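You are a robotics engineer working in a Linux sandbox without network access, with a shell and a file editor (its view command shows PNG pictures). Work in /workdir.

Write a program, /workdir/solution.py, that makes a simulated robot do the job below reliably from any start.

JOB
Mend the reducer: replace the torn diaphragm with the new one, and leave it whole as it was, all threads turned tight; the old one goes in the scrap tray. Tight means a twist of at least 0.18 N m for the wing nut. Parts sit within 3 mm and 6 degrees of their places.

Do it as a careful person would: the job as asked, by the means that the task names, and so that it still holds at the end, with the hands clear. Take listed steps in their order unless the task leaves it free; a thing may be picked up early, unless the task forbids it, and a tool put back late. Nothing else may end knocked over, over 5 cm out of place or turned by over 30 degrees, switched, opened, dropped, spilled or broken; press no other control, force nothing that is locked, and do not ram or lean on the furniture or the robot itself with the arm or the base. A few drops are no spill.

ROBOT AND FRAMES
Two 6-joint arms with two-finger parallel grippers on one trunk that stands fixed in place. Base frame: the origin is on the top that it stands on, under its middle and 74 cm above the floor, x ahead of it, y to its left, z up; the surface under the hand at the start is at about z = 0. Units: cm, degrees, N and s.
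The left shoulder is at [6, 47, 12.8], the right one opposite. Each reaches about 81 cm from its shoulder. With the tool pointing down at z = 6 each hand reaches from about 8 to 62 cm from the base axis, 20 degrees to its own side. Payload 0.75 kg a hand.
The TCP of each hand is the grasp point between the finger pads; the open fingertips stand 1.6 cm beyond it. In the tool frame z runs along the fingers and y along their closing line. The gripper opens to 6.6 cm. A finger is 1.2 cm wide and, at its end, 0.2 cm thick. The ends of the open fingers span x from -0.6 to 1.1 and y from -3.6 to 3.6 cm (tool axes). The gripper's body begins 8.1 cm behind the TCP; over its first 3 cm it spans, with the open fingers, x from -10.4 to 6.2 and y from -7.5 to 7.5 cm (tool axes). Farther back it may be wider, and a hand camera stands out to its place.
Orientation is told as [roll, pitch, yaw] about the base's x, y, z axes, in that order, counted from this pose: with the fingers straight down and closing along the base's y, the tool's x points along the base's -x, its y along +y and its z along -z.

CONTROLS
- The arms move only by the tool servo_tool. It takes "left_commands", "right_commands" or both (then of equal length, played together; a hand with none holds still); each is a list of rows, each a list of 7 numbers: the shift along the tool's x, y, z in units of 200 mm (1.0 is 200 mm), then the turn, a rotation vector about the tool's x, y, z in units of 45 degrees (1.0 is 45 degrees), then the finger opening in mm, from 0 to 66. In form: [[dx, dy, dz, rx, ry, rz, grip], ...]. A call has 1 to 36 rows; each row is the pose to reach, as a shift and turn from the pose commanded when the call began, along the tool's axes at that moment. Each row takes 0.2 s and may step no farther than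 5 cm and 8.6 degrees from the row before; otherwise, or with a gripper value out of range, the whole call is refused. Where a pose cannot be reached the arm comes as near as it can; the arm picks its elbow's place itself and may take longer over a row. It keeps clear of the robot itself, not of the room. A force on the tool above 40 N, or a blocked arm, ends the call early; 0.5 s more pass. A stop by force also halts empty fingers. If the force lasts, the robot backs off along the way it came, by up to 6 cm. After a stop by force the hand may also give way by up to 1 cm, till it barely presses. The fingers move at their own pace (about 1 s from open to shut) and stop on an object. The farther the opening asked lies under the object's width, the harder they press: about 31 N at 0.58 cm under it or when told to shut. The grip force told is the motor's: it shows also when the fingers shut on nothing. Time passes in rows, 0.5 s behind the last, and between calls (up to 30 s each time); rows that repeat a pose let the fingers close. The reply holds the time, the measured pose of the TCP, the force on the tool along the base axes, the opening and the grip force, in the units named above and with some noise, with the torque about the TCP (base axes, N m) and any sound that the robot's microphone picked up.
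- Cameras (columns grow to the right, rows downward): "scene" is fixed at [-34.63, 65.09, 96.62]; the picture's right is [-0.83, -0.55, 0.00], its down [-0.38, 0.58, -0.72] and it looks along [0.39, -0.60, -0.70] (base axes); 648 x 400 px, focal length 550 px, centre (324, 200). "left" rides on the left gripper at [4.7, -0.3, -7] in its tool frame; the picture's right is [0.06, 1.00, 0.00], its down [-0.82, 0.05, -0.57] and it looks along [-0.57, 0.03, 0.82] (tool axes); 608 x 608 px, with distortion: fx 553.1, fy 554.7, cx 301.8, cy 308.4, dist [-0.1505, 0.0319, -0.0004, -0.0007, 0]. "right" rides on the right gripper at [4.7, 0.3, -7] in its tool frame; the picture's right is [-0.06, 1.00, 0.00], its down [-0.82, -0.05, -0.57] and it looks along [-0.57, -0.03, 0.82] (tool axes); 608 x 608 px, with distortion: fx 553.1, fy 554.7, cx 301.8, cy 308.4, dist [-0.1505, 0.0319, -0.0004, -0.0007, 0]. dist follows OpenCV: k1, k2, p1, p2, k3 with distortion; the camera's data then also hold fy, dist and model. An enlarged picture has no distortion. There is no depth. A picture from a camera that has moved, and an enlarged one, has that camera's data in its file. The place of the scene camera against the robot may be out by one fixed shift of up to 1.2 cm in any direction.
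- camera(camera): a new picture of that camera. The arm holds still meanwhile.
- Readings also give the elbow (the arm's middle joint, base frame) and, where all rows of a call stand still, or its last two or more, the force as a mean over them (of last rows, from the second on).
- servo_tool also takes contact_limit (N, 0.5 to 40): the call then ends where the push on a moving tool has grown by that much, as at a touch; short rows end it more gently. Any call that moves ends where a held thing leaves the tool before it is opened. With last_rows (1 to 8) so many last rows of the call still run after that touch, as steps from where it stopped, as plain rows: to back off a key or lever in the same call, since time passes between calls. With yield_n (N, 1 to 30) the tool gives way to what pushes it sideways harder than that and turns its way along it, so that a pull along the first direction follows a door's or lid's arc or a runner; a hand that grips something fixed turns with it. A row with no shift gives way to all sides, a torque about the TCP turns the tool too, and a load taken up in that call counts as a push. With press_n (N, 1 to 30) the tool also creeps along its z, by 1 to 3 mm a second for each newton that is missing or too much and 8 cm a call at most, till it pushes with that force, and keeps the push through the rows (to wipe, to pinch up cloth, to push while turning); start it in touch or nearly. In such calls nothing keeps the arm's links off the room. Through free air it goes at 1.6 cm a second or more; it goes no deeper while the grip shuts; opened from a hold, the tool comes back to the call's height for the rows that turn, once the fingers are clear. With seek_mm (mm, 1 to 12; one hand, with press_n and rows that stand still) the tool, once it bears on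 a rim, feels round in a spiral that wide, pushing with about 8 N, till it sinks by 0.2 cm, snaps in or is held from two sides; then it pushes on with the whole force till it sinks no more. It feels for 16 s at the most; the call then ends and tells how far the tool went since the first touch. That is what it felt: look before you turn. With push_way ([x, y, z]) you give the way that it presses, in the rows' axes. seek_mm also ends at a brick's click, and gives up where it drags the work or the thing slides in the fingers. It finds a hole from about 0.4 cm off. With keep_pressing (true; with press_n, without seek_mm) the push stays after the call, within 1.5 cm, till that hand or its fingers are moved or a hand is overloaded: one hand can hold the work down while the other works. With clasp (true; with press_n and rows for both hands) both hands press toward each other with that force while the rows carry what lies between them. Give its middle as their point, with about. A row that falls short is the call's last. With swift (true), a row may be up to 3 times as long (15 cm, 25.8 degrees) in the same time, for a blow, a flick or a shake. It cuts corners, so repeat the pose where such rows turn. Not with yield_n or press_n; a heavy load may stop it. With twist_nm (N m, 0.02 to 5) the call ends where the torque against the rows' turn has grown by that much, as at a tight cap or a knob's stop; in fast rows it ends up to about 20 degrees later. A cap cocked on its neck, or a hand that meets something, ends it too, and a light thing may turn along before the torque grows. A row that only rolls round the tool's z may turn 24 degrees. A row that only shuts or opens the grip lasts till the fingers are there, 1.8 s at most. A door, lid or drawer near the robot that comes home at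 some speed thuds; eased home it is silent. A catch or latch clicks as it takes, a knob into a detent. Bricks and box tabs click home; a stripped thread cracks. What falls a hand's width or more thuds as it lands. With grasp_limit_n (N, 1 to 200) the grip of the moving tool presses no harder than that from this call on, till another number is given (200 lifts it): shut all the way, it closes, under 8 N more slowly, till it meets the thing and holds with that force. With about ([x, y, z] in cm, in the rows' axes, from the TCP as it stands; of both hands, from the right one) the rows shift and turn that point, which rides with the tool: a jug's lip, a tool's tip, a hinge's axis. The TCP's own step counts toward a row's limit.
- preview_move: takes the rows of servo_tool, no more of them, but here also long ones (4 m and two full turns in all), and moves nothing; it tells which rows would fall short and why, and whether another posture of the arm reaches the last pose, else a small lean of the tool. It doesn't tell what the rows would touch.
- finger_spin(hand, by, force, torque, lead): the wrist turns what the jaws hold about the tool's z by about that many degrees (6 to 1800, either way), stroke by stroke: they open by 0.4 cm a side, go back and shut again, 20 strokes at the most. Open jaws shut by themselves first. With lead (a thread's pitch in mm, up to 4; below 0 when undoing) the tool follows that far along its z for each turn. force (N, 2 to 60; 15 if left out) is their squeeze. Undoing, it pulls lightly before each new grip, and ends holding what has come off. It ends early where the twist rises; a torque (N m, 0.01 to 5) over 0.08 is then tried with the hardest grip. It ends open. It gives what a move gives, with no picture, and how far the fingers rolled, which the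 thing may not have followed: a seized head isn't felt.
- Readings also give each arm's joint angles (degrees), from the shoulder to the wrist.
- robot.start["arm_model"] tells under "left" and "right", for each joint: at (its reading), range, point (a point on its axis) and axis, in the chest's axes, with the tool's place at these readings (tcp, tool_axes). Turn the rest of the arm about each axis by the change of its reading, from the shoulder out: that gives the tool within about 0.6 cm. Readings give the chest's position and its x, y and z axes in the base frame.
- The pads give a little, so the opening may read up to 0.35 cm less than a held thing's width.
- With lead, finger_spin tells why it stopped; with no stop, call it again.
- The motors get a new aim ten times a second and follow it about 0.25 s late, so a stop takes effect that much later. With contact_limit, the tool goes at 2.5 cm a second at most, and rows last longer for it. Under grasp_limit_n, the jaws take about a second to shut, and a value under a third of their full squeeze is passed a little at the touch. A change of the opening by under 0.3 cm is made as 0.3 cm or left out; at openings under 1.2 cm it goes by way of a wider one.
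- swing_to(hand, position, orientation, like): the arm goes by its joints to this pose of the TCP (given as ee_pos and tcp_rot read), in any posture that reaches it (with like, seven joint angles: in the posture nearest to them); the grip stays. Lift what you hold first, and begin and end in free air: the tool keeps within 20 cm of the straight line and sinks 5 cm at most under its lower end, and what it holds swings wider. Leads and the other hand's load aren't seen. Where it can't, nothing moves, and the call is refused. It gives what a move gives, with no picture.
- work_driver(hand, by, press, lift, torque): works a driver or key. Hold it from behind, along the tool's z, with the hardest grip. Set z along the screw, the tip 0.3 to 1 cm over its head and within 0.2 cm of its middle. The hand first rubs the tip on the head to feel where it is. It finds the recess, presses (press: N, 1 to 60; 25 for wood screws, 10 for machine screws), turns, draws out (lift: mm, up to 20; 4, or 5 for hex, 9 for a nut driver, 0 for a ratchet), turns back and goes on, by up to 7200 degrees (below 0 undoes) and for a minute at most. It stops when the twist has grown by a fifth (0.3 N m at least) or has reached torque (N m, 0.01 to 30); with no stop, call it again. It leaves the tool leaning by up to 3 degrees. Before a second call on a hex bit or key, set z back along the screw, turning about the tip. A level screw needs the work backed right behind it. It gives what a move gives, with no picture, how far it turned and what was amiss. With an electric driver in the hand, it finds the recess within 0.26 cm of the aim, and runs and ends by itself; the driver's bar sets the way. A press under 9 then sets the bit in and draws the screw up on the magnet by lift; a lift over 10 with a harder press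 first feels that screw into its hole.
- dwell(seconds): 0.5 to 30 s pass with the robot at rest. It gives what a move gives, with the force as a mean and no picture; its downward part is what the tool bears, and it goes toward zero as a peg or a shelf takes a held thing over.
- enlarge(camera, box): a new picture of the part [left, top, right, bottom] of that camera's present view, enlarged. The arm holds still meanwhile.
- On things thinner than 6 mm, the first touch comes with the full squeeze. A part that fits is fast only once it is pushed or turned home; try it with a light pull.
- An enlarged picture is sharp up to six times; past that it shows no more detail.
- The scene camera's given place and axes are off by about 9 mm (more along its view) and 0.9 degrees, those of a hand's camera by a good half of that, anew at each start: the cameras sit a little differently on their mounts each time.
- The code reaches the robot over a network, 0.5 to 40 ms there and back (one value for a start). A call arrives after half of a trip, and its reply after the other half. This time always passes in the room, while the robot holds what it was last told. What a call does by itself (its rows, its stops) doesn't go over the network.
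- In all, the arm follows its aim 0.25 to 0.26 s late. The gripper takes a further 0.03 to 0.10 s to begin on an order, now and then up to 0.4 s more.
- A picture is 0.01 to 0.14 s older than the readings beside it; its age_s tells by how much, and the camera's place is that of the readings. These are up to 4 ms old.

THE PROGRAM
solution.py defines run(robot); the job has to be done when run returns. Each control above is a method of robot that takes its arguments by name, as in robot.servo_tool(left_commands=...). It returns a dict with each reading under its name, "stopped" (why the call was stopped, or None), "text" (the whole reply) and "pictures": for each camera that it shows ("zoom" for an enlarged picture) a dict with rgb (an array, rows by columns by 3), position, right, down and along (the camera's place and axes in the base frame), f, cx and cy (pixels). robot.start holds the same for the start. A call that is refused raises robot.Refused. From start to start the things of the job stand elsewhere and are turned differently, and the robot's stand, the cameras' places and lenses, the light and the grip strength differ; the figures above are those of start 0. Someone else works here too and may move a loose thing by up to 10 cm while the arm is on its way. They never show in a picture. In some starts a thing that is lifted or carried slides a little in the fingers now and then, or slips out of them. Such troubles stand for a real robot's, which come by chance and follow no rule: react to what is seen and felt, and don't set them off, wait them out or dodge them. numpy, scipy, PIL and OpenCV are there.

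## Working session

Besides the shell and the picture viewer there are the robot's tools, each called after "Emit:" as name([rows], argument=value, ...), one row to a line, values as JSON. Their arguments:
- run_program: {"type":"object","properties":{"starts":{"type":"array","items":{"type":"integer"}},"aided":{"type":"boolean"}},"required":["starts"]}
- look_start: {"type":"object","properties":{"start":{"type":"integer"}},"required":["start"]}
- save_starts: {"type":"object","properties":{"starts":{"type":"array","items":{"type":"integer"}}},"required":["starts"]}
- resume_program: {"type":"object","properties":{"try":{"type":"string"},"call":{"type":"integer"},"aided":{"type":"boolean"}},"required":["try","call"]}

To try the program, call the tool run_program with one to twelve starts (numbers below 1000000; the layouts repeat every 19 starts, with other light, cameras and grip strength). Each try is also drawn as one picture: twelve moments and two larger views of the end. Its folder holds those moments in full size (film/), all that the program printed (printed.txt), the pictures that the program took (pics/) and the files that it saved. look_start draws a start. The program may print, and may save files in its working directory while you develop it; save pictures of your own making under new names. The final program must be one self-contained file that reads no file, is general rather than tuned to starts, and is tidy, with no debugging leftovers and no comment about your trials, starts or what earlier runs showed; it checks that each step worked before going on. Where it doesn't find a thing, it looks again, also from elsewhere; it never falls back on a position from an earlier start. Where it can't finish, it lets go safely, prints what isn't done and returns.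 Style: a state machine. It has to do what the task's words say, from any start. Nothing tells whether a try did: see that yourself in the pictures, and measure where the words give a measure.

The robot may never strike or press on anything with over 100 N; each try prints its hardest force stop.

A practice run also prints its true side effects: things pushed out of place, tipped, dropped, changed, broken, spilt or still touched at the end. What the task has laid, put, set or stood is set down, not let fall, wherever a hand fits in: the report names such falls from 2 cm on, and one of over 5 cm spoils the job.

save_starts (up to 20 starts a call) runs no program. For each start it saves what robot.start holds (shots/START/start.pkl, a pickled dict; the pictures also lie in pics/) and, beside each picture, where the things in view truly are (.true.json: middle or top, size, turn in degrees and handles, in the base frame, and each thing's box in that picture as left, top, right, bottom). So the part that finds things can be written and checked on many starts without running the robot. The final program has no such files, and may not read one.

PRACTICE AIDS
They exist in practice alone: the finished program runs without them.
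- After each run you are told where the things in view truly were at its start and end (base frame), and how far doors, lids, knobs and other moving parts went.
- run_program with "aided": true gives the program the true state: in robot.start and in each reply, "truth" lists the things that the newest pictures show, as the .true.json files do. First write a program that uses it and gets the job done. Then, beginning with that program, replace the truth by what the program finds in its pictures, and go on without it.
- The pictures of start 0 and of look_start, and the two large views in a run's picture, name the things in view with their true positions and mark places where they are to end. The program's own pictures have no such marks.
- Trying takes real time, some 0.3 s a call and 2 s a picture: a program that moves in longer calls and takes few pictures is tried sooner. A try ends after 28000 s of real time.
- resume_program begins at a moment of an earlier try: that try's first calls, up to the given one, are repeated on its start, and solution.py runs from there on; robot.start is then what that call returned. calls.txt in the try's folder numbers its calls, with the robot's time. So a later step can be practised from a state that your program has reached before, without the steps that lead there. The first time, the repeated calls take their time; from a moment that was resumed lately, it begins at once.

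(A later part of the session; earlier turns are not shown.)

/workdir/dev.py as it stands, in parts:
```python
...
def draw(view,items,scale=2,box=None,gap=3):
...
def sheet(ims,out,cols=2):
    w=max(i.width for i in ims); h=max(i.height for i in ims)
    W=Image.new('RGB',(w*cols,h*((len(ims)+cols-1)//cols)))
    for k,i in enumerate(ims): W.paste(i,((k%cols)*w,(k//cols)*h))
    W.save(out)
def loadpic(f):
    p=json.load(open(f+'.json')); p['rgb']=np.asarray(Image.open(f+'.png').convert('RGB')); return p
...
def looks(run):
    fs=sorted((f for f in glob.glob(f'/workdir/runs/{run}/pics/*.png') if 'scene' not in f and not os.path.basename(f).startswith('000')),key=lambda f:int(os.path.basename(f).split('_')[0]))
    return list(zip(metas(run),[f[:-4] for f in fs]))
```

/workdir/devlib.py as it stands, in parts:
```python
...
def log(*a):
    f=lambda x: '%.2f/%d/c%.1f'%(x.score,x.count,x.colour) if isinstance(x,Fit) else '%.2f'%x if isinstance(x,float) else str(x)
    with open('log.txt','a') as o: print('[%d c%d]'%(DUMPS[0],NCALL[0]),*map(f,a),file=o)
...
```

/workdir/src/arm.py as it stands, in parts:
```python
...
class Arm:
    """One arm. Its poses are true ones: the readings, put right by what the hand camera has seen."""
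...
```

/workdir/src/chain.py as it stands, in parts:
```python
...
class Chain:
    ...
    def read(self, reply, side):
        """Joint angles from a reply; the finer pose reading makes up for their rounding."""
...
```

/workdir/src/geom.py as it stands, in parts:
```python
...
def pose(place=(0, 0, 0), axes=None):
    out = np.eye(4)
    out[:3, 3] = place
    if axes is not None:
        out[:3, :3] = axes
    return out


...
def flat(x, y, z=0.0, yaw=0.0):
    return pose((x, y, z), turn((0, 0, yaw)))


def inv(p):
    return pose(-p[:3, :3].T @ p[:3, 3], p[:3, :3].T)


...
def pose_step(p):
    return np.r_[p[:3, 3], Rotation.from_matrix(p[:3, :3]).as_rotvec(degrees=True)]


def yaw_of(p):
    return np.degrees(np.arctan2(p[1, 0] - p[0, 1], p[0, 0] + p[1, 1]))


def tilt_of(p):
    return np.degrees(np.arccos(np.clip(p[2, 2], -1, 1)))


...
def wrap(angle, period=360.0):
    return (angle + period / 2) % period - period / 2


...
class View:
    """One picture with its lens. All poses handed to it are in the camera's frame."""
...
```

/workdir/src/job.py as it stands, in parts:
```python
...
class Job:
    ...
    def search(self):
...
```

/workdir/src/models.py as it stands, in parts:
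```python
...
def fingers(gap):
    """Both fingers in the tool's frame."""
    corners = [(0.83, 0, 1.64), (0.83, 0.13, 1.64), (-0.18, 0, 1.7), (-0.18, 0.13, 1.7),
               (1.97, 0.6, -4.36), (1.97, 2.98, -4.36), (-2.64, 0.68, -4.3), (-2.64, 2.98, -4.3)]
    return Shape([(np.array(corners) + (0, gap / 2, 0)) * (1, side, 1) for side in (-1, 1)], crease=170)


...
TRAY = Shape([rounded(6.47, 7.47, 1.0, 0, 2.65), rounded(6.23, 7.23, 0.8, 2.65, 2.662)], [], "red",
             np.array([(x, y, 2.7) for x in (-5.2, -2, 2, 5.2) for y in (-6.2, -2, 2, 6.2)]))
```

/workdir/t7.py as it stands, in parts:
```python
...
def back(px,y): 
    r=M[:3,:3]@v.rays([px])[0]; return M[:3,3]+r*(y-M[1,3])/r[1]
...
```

View /workdir/tmp/m.png

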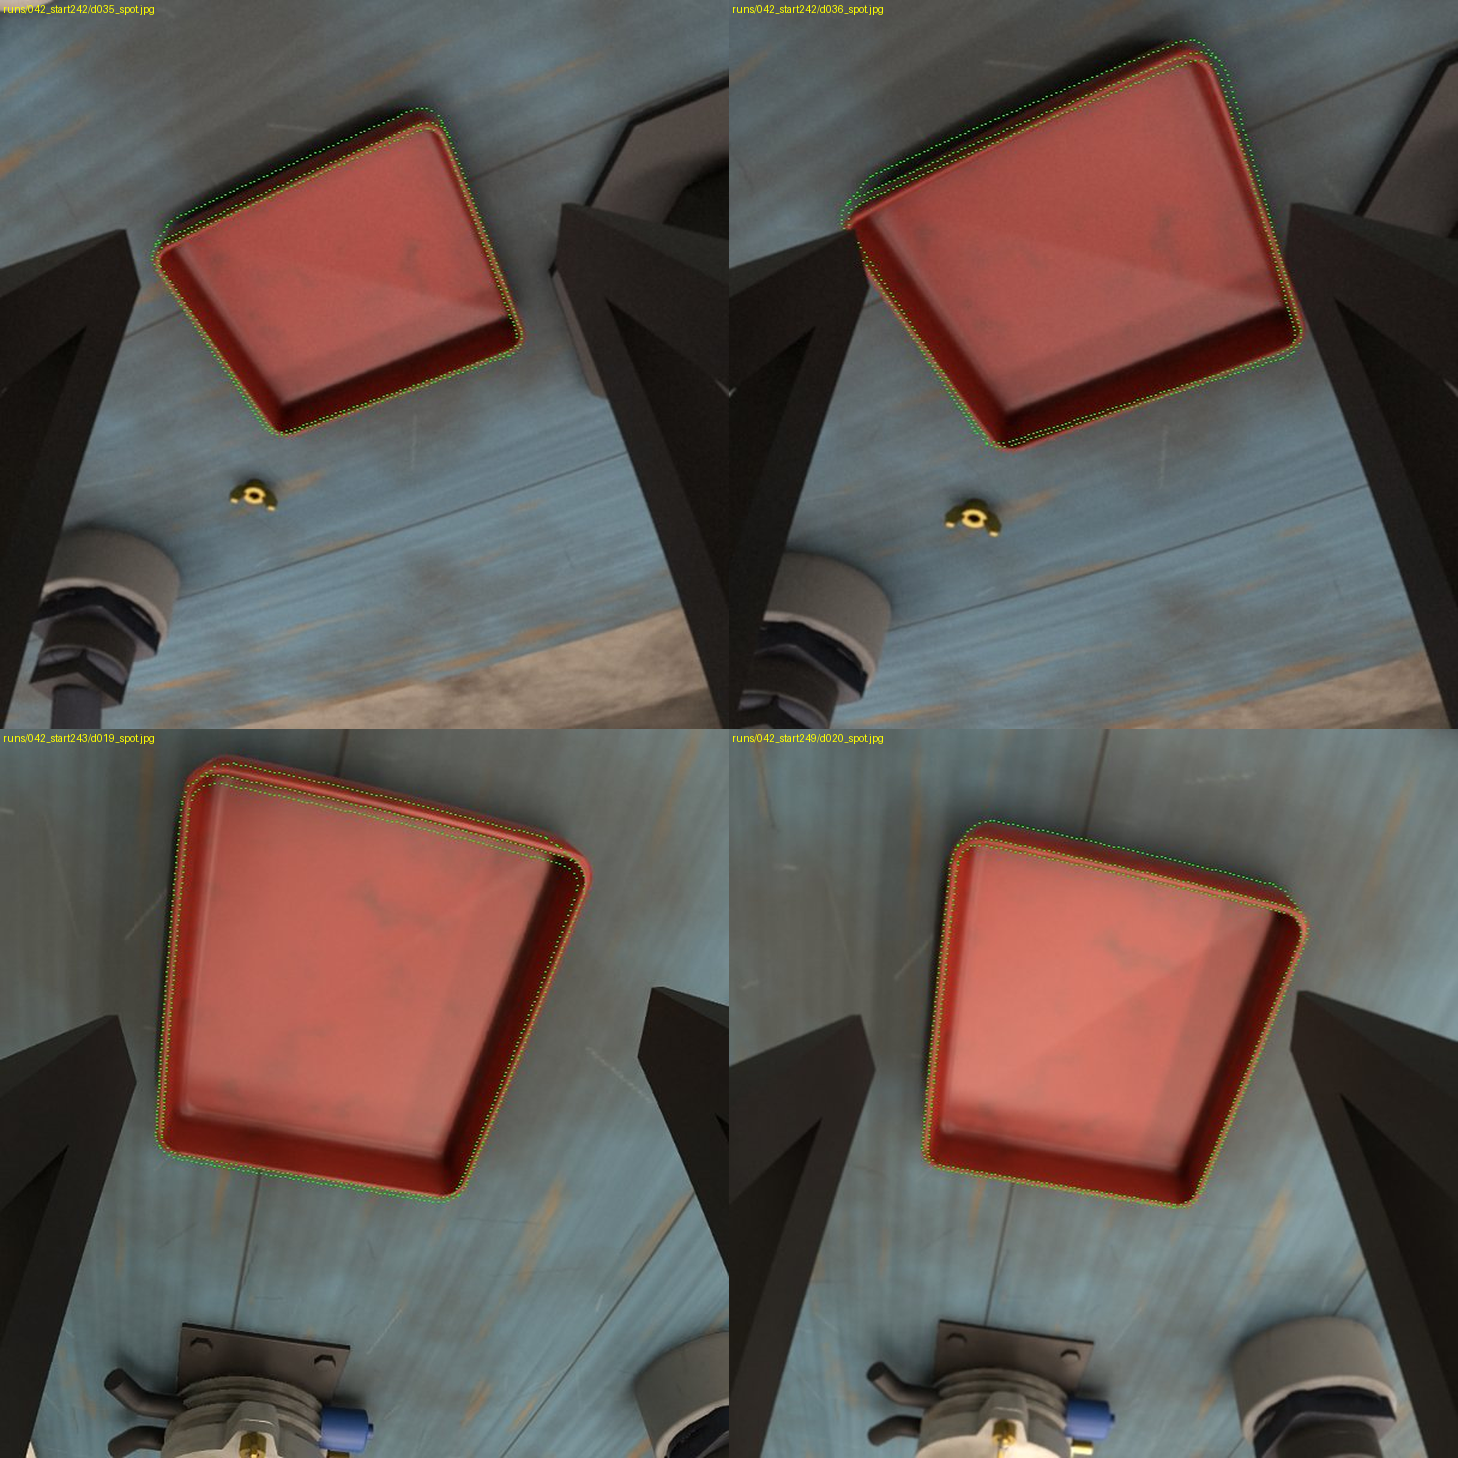

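```bash
cd /workdir && cat dev.py; echo ------; cat xlib.py | head -60; echo ------; cat t24.py | head -40; cat ed.py
```

```text
import sys; sys.path.insert(0,'/workdir/src')
from geom import *
import pickle, json
from PIL import Image, ImageDraw
from scipy.optimize import least_squares
def draw(view,items,scale=2,box=None,gap=3):
    box=box or (0,0,*view.size)
    im=Image.fromarray(view.rgb).crop(box); im=im.resize((int(im.width*scale),int(im.height*scale)),Image.BICUBIC); d=ImageDraw.Draw(im)
    cols=[(0,255,0),(255,0,255),(0,255,255),(255,255,0),(255,0,0),(0,0,255)]
    for k,(sh,at) in enumerate(items):
        if not hasattr(sh,'corners'): continue
        _,px,_=view.edges(sh,at,[it for j,it in enumerate(items) if j!=k],gap)
        for u,v in (px-box[:2]+.5)*scale: d.rectangle([u-.5,v-.5,u+.5,v+.5],fill=cols[k%6])
    return im
def sheet(ims,out,cols=2):
    w=max(i.width for i in ims); h=max(i.height for i in ims)
    W=Image.new('RGB',(w*cols,h*((len(ims)+cols-1)//cols)))
    for k,i in enumerate(ims): W.paste(i,((k%cols)*w,(k//cols)*h))
    W.save(out)
def loadpic(f):
    p=json.load(open(f+'.json')); p['rgb']=np.asarray(Image.open(f+'.png').convert('RGB')); return p
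def bundle(make,P,free,data,iters=4,verbose=True,reach=(5,3,2,2)):
    """make(P)->(drawn,plain); data: list of [view,at,blockers]"""
    for it in range(iters):
        sh=Shape(*make(P)); cor=[]
        for v,at,bl in data:
            pts,px,n=v.edges(sh,at,bl); e,t=sh.last
            off,s=v.nearest_edges(px,n,reach[min(it,len(reach)-1)])
            cor.append((sh.ends[e],t,px+off[:,None]*n,n,s))
        x0=np.r_[[P[k] for k in free],np.zeros(6*len(data))]
        def res(x):
            Q=dict(P); Q.update(zip(free,x)); C=np.vstack(make(Q)[0]); out=[(x[:len(free)]-x0[:len(free)])*2, x[len(free):]*0.05]
            for k,((v,at,bl),(e,t,g,n,s)) in enumerate(zip(data,cor)):
                p=C[e[:,0]]*(1-t[:,None])+C[e[:,1]]*t[:,None]
                out.append(s*((v.project(apply(at@step_pose(x[len(free)+6*k:][:6]),p))-g)*n).sum(1))
            return np.concatenate(out)
        s=least_squares(res,x0,loss='cauchy',f_scale=0.7,max_nfev=12)
        P.update(zip(free,s.x))
        for k,d in enumerate(data): d[1]=d[1]@step_pose(s.x[len(free)+6*k:][:6])
        if verbose: print(it,'median',np.median(np.abs(s.fun)).round(3),{k:round(float(P[k]),3) for k in free})
    return P
import glob,os
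def metas(run):
    M=[]; f=open(f'/workdir/runs/{run}/meta.pkl','rb')
    try:
        while True: M.append(pickle.load(f))
    except EOFError: return M
def looks(run):
    fs=sorted((f for f in glob.glob(f'/workdir/runs/{run}/pics/*.png') if 'scene' not in f and not os.path.basename(f).startswith('000')),key=lambda f:int(os.path.basename(f).split('_')[0]))
    return list(zip(metas(run),[f[:-4] for f in fs]))
------
import pickle
np.set_printoptions(suppress=True,linewidth=200,precision=2)
def truth_of(r,name): return [t for t in r.get('truth',[]) if t['name']==name]
def sight(a,red,window=130,wide=True,shape=None,add=True):
    v=a.look(); 

    cam=a.tool@a.mount; bl=[(fingers(a.gap),inv(a.mount))]
    g=[inv(cam)@red@flat(0,0,dz,y) for y in (range(-12,13,3) if wide else (-2,0,2)) for dz in ((-1,0,1) if wide else (0,))]
    f=v.search(shape or CLOSED,g,window,[2,2,2,5,5,8],bl)
    e=pose_step(inv(red)@cam@f.at)
    if f.score>0.5 and add:
        a.sightings.append((a.q,f.at,softened(f.info,0.05,0.15),red)); a.calibrate()
    print(a.side,'sight',round(f.score,2),f.count,e)
    return v,f
def calib(a,red,yaw0):
    c=red[:3,3]
    for k,(dy,z,d) in enumerate([(0,19,9),(45,15,6),(-45,15,6),(0,13,5),(0,22,12)]):
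        y=yaw0+dy; p=c[:2]-d*np.array([np.cos(np.radians(y)),np.sin(np.radians(y))])
        a.move(down(*p,z,y)); sight(a,red,130 if k==0 else 60,k==0)
    print('errors',a.errors,'finger',a.finger_fit.score,pose_step(a.mount@a.finger_fit.at))
def show(a,tag=''):
    r=a.reply; s=a.side
    print(tag,'t',r['time'],'tool',a.tool[:3,3],'yaw %.1f'%yaw_of(a.tool@pose(axes=DOWN)),'tilt %.1f'%(180-tilt_of(a.tool)),'q6 %.0f'%a.q[5],'F',a.force,'T',r[s+'_wrist_torque'],'gap',a.gap,'N',r[s+'_finger_force'],r['stopped'])
def nuts(robot,cam='scene'):
    r=robot.camera(camera=cam); print([(t['name'],t['centre'],t['yaw'],t['tilt']) for t in r['truth'] if 'nut' in t['name']])
------
from dev import *
from job import *
import time
np.set_printoptions(suppress=True,precision=2,linewidth=220)
def tilted(thing,x,y):
    out=[]
    for tilt,floor in [(t,0) for t in (15,30,45,60,75)]+[(t,f) for t in (0,15,30) for f in (3,5,7) if t<30 or f<4]:
        for way in range(0,360,30 if tilt>15 else 60 if tilt else 360):
            for yaw in range(0,thing.period or 1,20):
                at=flat(x,y,0,way)@pose(axes=turn((0,tilt,0)))@flat(0,0,0,yaw)
                out.append(raised(at,floor-apply(at,thing.shape.corners)[:,2].min()))
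    return out
if __name__=='__main__':
    b=Bench(); ims=[]
    red=flat(14.42,4.49,0,-0.5)
    for m,f in looks('037_start220'):
        if m['n'] not in (31,32,33,34,42,43): continue
        view=View(loadpic(f)); cam=m['tool']@m['mount']; back=inv(cam)
        t=time.time(); G=[back@g for g in tilted(b.cover,20.5,16)]
        bl=[(fingers(m['gap']),inv(m['mount']))]
        fit=view.search(COVER,G,10*550/min(g[2,3] for g in G),[2,2,2,12,12,12],bl,4,12,back[:3,2])
        at=cam@fit.at
        print(m['n'],len(G),'%.1fs'%(time.time()-t),'%.2f %.2f %d %.2f'%(fit.merit,fit.score,fit.count,fit.colour),apply(at,(0,0,2.1)),at[:3,2],tilt_of(at),flush=True)
        ims.append(draw(view,[(COVER,fit.at)]+bl,0.7))
    sheet(ims,'tmp/m.png',3)
def sub(f,a,b):
    f='/workdir/src/'+f+'.py' if '.' not in f else f
    s=open(f).read(); assert s.count(a)==1,(f,a,s.count(a)); open(f,'w').write(s.replace(a,b))
def span(f,a,b,new):
    f='/workdir/src/'+f+'.py'; s=open(f).read(); i=s.index(a); j=s.index(b,i+1) if b else len(s); open(f,'w').write(s[:i]+new+s[j:])
```

```bash
cd /workdir && cat > t27.py <<'E'
from dev import *
from job import *
import re,time
np.set_printoptions(suppress=True,precision=2,linewidth=220)
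def cases(runs):
    for run in runs:
        ns=[(int(m[1]),m[2]) for m in re.finditer(r'\[(\d+) c\d+\] spot scrap tray (.*)',open(f'runs/{run}/log.txt').read())]
        L={m['n']:(m,f) for m,f in looks(run)}
        for n,txt in ns:
            if n in L: yield run,n,txt,*L[n]
if __name__=='__main__':
  for run,n,txt,m,f in cases(['042_start242','042_start247','042_start241','042_start243','039_start222','042_start250']):
    view=View(loadpic(f)); cam=m['tool']@m['mount']; back=inv(cam)
    v=np.array(txt.split('[')[1].strip(' ]').split(),float)
    around=flat(v[0]+1,v[1]-1,0,87); bl=[(fingers(m['gap']),inv(m['mount']))]; out=[]
    for ystep,sig in ((12,[1,1,.04,.3,.3,10]),(6,[1,1,.04,.3,.3,10]),(6,[1,1,.4,1,1,10])):
        G=[back@pose((x,y,0))@around@flat(0,0,0,yaw) for x in (-4,0,4) for y in (-4,0,4) for yaw in range(0,180,ystep)]
        t=time.time()
        fit=view.search(TRAY,G,2.6*view.focal[0]/min(g[2,3] for g in G),sig,bl,2)
        at=cam@fit.at
        out.append('%.2f %s yaw %.0f tilt %.1f %.1fs |'%(fit.merit,at[:3,3],wrap(yaw_of(at),180),tilt_of(at),time.time()-t))
    print(run[-3:],n,*out,flush=True)
E
python3 t27.py
```

```text
242 20 0.60 [ 13.33 -29.08  -0.04] yaw -0 tilt 0.2 0.4s | 0.63 [ 13.33 -30.4   -0.05] yaw -0 tilt 0.2 0.7s | 0.48 [ 13.32 -30.46  -0.07] yaw -0 tilt 0.7 0.7s |
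242 33 0.61 [ 13.64 -28.68  -0.02] yaw -0 tilt 0.3 0.4s | 0.49 [ 13.36 -28.66  -0.01] yaw 1 tilt 0.0 0.7s | 0.44 [ 13.57 -28.62  -0.18] yaw -1 tilt 1.2 0.7s |
242 34 0.38 [ 13.52 -28.68  -0.  ] yaw 1 tilt 0.1 0.4s | 0.59 [ 13.42 -28.62  -0.02] yaw -0 tilt 0.2 0.6s | 0.60 [ 13.44 -28.61  -0.07] yaw -0 tilt 0.3 0.6s |
242 35 0.77 [ 13.32 -28.84  -0.06] yaw -0 tilt 0.4 0.4s | 0.77 [ 13.32 -28.84  -0.06] yaw -0 tilt 0.4 0.6s | 0.79 [ 13.27 -28.8   -0.17] yaw -0 tilt 0.3 0.6s |
242 36 0.40 [ 13.51 -28.89  -0.  ] yaw 2 tilt 0.1 0.4s | 0.66 [ 13.32 -28.52  -0.07] yaw -0 tilt 0.6 0.7s | 0.67 [ 13.31 -28.52  -0.1 ] yaw -0 tilt 0.6 0.7s |
242 37 0.40 [ 13.62 -28.78   0.  ] yaw 1 tilt 0.1 0.4s | 0.44 [ 13.61 -28.75   0.  ] yaw -2 tilt 0.1 0.6s | 0.51 [ 13.5  -28.35   0.27] yaw 0 tilt 2.3 0.6s |
242 38 0.33 [ 13.3  -28.69  -0.  ] yaw 2 tilt 0.1 0.4s | 0.68 [ 13.42 -28.62  -0.02] yaw -0 tilt 0.1 0.7s | 0.67 [ 13.43 -28.62  -0.03] yaw -0 tilt 0.6 0.7s |
242 43 0.35 [ 12.35 -29.66   0.01] yaw 90 tilt 0.0 0.4s | 0.49 [ 13.36 -29.02   0.  ] yaw -0 tilt 0.2 0.7s | 0.52 [ 13.31 -28.99   0.16] yaw -0 tilt 1.8 0.7s |
242 44 0.49 [ 13.38 -28.88   0.01] yaw -0 tilt 0.1 0.4s | 0.64 [ 13.39 -28.69  -0.03] yaw -0 tilt 0.2 0.6s | 0.63 [ 13.36 -28.63   0.1 ] yaw -0 tilt 1.0 0.6s |
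242 45 0.77 [ 13.35 -28.84  -0.04] yaw -0 tilt 0.2 0.3s | 0.78 [ 13.35 -28.84  -0.04] yaw -0 tilt 0.2 0.6s | 0.77 [ 13.31 -28.84  -0.11] yaw -0 tilt 0.1 0.6s |
242 46 0.29 [ 13.59 -28.8   -0.  ] yaw 3 tilt 0.0 0.4s | 0.39 [ 13.46 -28.87  -0.02] yaw -2 tilt 0.1 0.7s | 0.40 [ 13.44 -28.88  -0.07] yaw -2 tilt 0.4 0.7s |
242 47 0.68 [ 13.51 -28.61   0.01] yaw -0 tilt 0.1 0.4s | 0.68 [ 13.51 -28.61   0.01] yaw -0 tilt 0.1 0.6s | 0.67 [ 13.51 -28.61   0.02] yaw -0 tilt 0.7 0.6s |
242 48 0.69 [ 13.47 -28.68  -0.02] yaw 0 tilt 0.1 0.4s | 0.68 [ 13.47 -28.66  -0.01] yaw -0 tilt 0.1 0.7s | 0.69 [ 13.47 -28.67  -0.04] yaw -0 tilt 0.2 0.7s |
247 19 0.43 [ 12.39 -23.26  -0.01] yaw 1 tilt 0.2 0.4s | 0.46 [ 12.51 -24.95   0.04] yaw -1 tilt 0.2 0.7s | 0.64 [ 12.55 -25.04   0.2 ] yaw -0 tilt 0.5 0.7s |
247 20 0.47 [ 12.57 -25.08   0.04] yaw 0 tilt 0.1 0.4s | 0.65 [ 12.54 -23.26   0.06] yaw -0 tilt 0.2 0.6s | 0.75 [ 12.57 -23.33   0.22] yaw -0 tilt 0.2 0.6s |
247 21 0.39 [ 12.74 -23.31   0.02] yaw 2 tilt 0.1 0.4s | 0.37 [ 12.66 -23.31   0.01] yaw -2 tilt 0.1 0.7s | 0.50 [ 12.23 -23.1   -0.18] yaw -1 tilt 1.7 0.7s |
247 22 0.73 [ 12.43 -23.35   0.02] yaw -0 tilt 0.2 0.4s | 0.73 [ 12.43 -23.35   0.02] yaw -0 tilt 0.2 0.6s | 0.75 [ 12.48 -23.33   0.11] yaw -0 tilt 0.5 0.6s |
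247 23 0.54 [ 12.48 -23.52   0.02] yaw -0 tilt 0.3 0.4s | 0.47 [ 12.71 -23.52   0.02] yaw -0 tilt 0.3 0.6s | 0.46 [ 12.64 -23.55  -0.05] yaw 0 tilt 1.0 0.6s |
247 24 0.32 [ 12.72 -23.26   0.01] yaw 2 tilt 0.0 0.4s | 0.33 [ 12.41 -23.45   0.01] yaw -3 tilt 0.2 0.7s | 0.36 [ 12.3  -23.45   0.26] yaw -1 tilt 1.1 0.7s |
247 26 0.32 [ 12.81 -23.58   0.  ] yaw 2 tilt 0.0 0.4s | 0.33 [ 12.78 -23.72   0.02] yaw -1 tilt 0.1 0.7s | 0.47 [ 12.28 -23.37   0.31] yaw -0 tilt 2.1 0.6s |
247 39 0.40 [ 12.69 -23.33   0.02] yaw 1 tilt 0.2 0.4s | 0.40 [ 12.69 -23.33   0.02] yaw 1 tilt 0.2 0.6s | 0.52 [ 12.16 -23.09  -0.22] yaw -1 tilt 1.7 0.7s |
247 44 0.41 [ 13.46 -24.31   0.02] yaw 90 tilt 0.1 0.4s | 0.69 [ 12.5  -23.32   0.06] yaw -0 tilt 0.3 0.7s | 0.71 [ 12.5  -23.35   0.12] yaw -0 tilt 0.5 0.7s |
241 19 0.41 [ 14.15 -16.1   -0.02] yaw 2 tilt 0.2 0.4s | 0.32 [ 14.13 -16.07   0.  ] yaw -2 tilt 0.0 0.6s | 0.56 [ 14.16 -16.75   0.32] yaw 1 tilt 0.7 0.6s |
241 20 0.69 [ 14.16 -16.3    0.02] yaw 1 tilt 0.2 0.3s | 0.69 [ 14.16 -16.3    0.02] yaw 1 tilt 0.2 0.6s | 0.82 [ 14.13 -16.44   0.27] yaw 1 tilt 0.7 0.6s |
241 21 0.65 [ 13.97 -16.22   0.  ] yaw 1 tilt 0.4 0.4s | 0.65 [ 13.97 -16.22   0.  ] yaw 1 tilt 0.4 0.6s | 0.67 [ 13.98 -16.19  -0.04] yaw 1 tilt 0.7 0.7s |
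241 34 0.67 [ 13.98 -16.2   -0.01] yaw 1 tilt 0.5 0.4s | 0.67 [ 13.98 -16.2   -0.01] yaw 1 tilt 0.5 0.7s | 0.70 [ 14.16 -16.36   0.28] yaw 0 tilt 0.6 0.7s |
241 39 0.62 [ 14.27 -16.27  -0.01] yaw 1 tilt 0.4 0.4s | 0.62 [ 14.27 -16.27  -0.01] yaw 1 tilt 0.4 0.6s | 0.69 [ 14.13 -16.38   0.24] yaw 0 tilt 0.6 0.6s |
243 19 0.45 [ 30.93 -20.05   0.  ] yaw 89 tilt 0.1 0.4s | 0.79 [ 28.48 -19.03   0.16] yaw -1 tilt 0.1 0.7s | 0.86 [ 28.47 -19.07   0.25] yaw -1 tilt 0.5 0.7s |
243 32 0.44 [ 30.97 -20.03  -0.01] yaw 89 tilt 0.1 0.4s | 0.77 [ 28.48 -19.01   0.14] yaw -1 tilt 0.2 0.7s | 0.85 [ 28.48 -19.05   0.24] yaw -1 tilt 0.4 0.7s |
243 37 0.39 [ 29.43 -20.05  -0.01] yaw 89 tilt 0.2 0.4s | 0.46 [ 28.7  -18.98   0.02] yaw -2 tilt 0.2 0.7s | 0.50 [ 28.69 -19.04   0.08] yaw -2 tilt 1.5 0.7s |
222 19 0.33 [ 14.07 -16.06   0.01] yaw 0 tilt 0.1 0.4s | 0.41 [ 13.94 -16.13   0.02] yaw -1 tilt 0.0 0.7s | 0.66 [ 14.02 -16.27   0.25] yaw -1 tilt 0.3 0.7s |
222 32 0.29 [ 14.25 -14.34   0.  ] yaw 2 tilt 0.1 0.4s | 0.25 [ 14.07 -14.51   0.  ] yaw -2 tilt 0.1 0.7s | 0.35 [ 13.62 -14.2   -0.28] yaw -1 tilt 1.8 0.7s |
222 37 0.36 [ 11.69 -15.17  -0.01] yaw 89 tilt 0.1 0.4s | 0.63 [ 14.03 -14.21   0.05] yaw -1 tilt 0.2 0.7s | 0.77 [ 14.05 -14.27   0.2 ] yaw -1 tilt 0.7 0.7s |
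250 19 0.38 [ 20.33 -27.23  -0.01] yaw 1 tilt 0.1 0.4s | 0.38 [ 20.33 -27.23  -0.01] yaw 1 tilt 0.1 0.7s | 0.44 [ 20.06 -27.04  -0.25] yaw -2 tilt 1.9 0.7s |
250 32 0.37 [ 20.47 -27.24  -0.  ] yaw 1 tilt 0.0 0.4s | 0.33 [ 20.38 -27.27  -0.  ] yaw -3 tilt 0.0 0.7s | 0.50 [ 19.96 -26.89  -0.43] yaw -1 tilt 1.9 0.7s |
250 37 0.34 [ 20.53 -27.02   0.01] yaw 2 tilt 0.1 0.4s | 0.35 [ 20.52 -26.93  -0.  ] yaw -2 tilt 0.1 0.7s | 0.36 [ 20.51 -27.02   0.05] yaw 2 tilt 1.0 0.7s |
```

```bash
cd /workdir && cat > t28.py <<'E'
from dev import *
from job import *
np.set_printoptions(suppress=True,precision=2,linewidth=220)
ims=[]
for run in ['042_start246','042_start242','042_start240']:
    r=type('R',(),{})(); r.start=pickle.load(open(f'runs/{run}/calls.pkl','rb'))[1]
    for m,f in looks(run)[:8]:
        a=Arm(r,m['side']); view=View(loadpic(f))
        guesses=[inv(a.built_mount@pose((0,0,d))) for d in np.arange(-2.7,2.8,0.3)]
        fit=view.search(fingers(m['gap']),guesses,100,[0.5,0.5,0.5,1,1,1],tries=6)
        print(run,m['n'],m['side'],m['gap'],'%.2f %d'%(fit.score,fit.count),pose_step(inv(a.built_mount)@inv(fit.at)),'now',m['errors'][9:])
        if run.endswith('246') and len(ims)<4: ims.append(draw(view,[(fingers(m['gap']),fit.at)],1.2))
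sheet(ims,'tmp/m.png',2)
E
python3 t28.py
```

```text
042_start246 2 left 6.6 0.49 284 [-0.12 -0.79 -1.23 -1.23 -0.49 -1.1 ] now [0. 0. 0. 0. 0. 0.]
042_start246 2 left 6.6 0.54 289 [-0.15 -0.21 -1.45  0.91 -0.23 -0.12] now [0. 0. 0. 0. 0. 0.]
042_start246 3 left 6.6 0.49 289 [-0.18 -0.22 -1.45  0.8  -0.1  -0.18] now [-0.02 -0.02 -0.03  0.02 -0.04 -0.01]
042_start246 4 left 6.6 0.55 269 [-0.57 -1.08 -0.84  0.55  1.43 -1.  ] now [ 0.   -0.01  0.1   0.04 -0.15 -0.07]
042_start246 5 left 6.6 0.49 290 [-0.18 -0.18 -1.49  0.87 -0.09 -0.18] now [-0.13 -1.06 -0.53  0.16 -0.34 -0.17]
042_start246 6 left 6.6 0.54 273 [-0.59 -1.1  -0.84  0.41  1.51 -0.96] now [-0.05 -1.14 -0.73 -0.02 -0.55 -0.31]
042_start246 7 left 6.6 0.53 305 [ 0.02  0.3  -2.    0.74 -1.04  0.35] now [-0.05 -1.12 -0.73 -0.05 -0.5  -0.28]
042_start246 8 left 6.6 0.53 288 [-0.15 -0.26 -1.4   0.88 -0.21 -0.16] now [-0.06 -1.12 -0.74 -0.04 -0.5  -0.28]
042_start242 2 left 6.59 0.84 285 [ 0.16 -0.32 -0.54  0.9   0.65 -0.17] now [0. 0. 0. 0. 0. 0.]
042_start242 2 left 6.59 0.82 283 [ 0.19 -0.36 -0.53  0.76  0.52 -0.1 ] now [ 0.23 -0.42 -0.54  0.25  0.17 -0.03]
042_start242 3 left 6.59 0.75 283 [ 0.12 -0.34 -0.54  0.82  0.83 -0.31] now [ 0.23 -0.42 -0.54  0.23  0.16 -0.03]
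042_start242 4 left 6.59 0.58 288 [ 0.77 -0.3  -1.11 -0.03 -1.55  0.62] now [ 0.2  -0.42 -0.54  0.24  0.34  0.11]
042_start242 5 left 6.59 0.74 284 [ 0.14 -0.33 -0.56  0.84  0.77 -0.12] now [ 0.2  -0.49 -0.53 -0.24  0.39  0.14]
042_start242 6 left 6.59 0.78 286 [ 0.12 -0.34 -0.54  0.85  0.82 -0.21] now [ 0.22 -0.47 -0.54 -0.06  0.4   0.15]
042_start242 7 left 6.59 0.84 285 [ 0.16 -0.31 -0.55  0.95  0.66 -0.15] now [ 0.24 -0.47 -0.54 -0.08  0.36  0.13]
042_start242 8 left 6.59 0.78 284 [ 0.13 -0.34 -0.54  0.79  0.75 -0.27] now [ 0.26 -0.46 -0.55 -0.02  0.31  0.1 ]
042_start240 2 left 6.6 0.86 240 [ 0.5  -0.16  0.92  0.98  1.   -0.24] now [0. 0. 0. 0. 0. 0.]
042_start240 2 left 6.6 0.68 249 [ 0.51 -0.38  0.73 -0.41  0.6   0.56] now [ 0.59 -0.25  0.93  0.22  0.29 -0.04]
042_start240 3 left 6.6 0.74 244 [ 0.55 -0.41  0.84 -0.44  0.54  0.66] now [ 0.58 -0.26  0.94  0.22  0.26 -0.12]
042_start240 4 left 6.6 0.85 241 [ 0.47 -0.18  0.92  0.88  1.14 -0.31] now [ 0.58 -0.27  0.92  0.09  0.35 -0.06]
042_start240 5 left 6.6 0.87 239 [ 0.49 -0.16  0.92  0.96  1.05 -0.27] now [ 0.57 -0.29  0.92 -0.04  0.46  0.01]
042_start240 6 left 6.6 0.86 240 [ 0.46 -0.19  0.92  0.84  1.2  -0.36] now [ 0.57 -0.3   0.92 -0.01  0.45 -0.01]
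042_start240 7 left 6.6 0.86 239 [ 0.49 -0.17  0.92  0.89  1.06 -0.28] now [ 0.57 -0.3   0.92 -0.04  0.45 -0.01]
042_start240 8 left 6.6 0.83 242 [ 0.46 -0.21  0.92  0.67  1.21 -0.31] now [ 0.57 -0.31  0.91 -0.05  0.44 -0.02]
```

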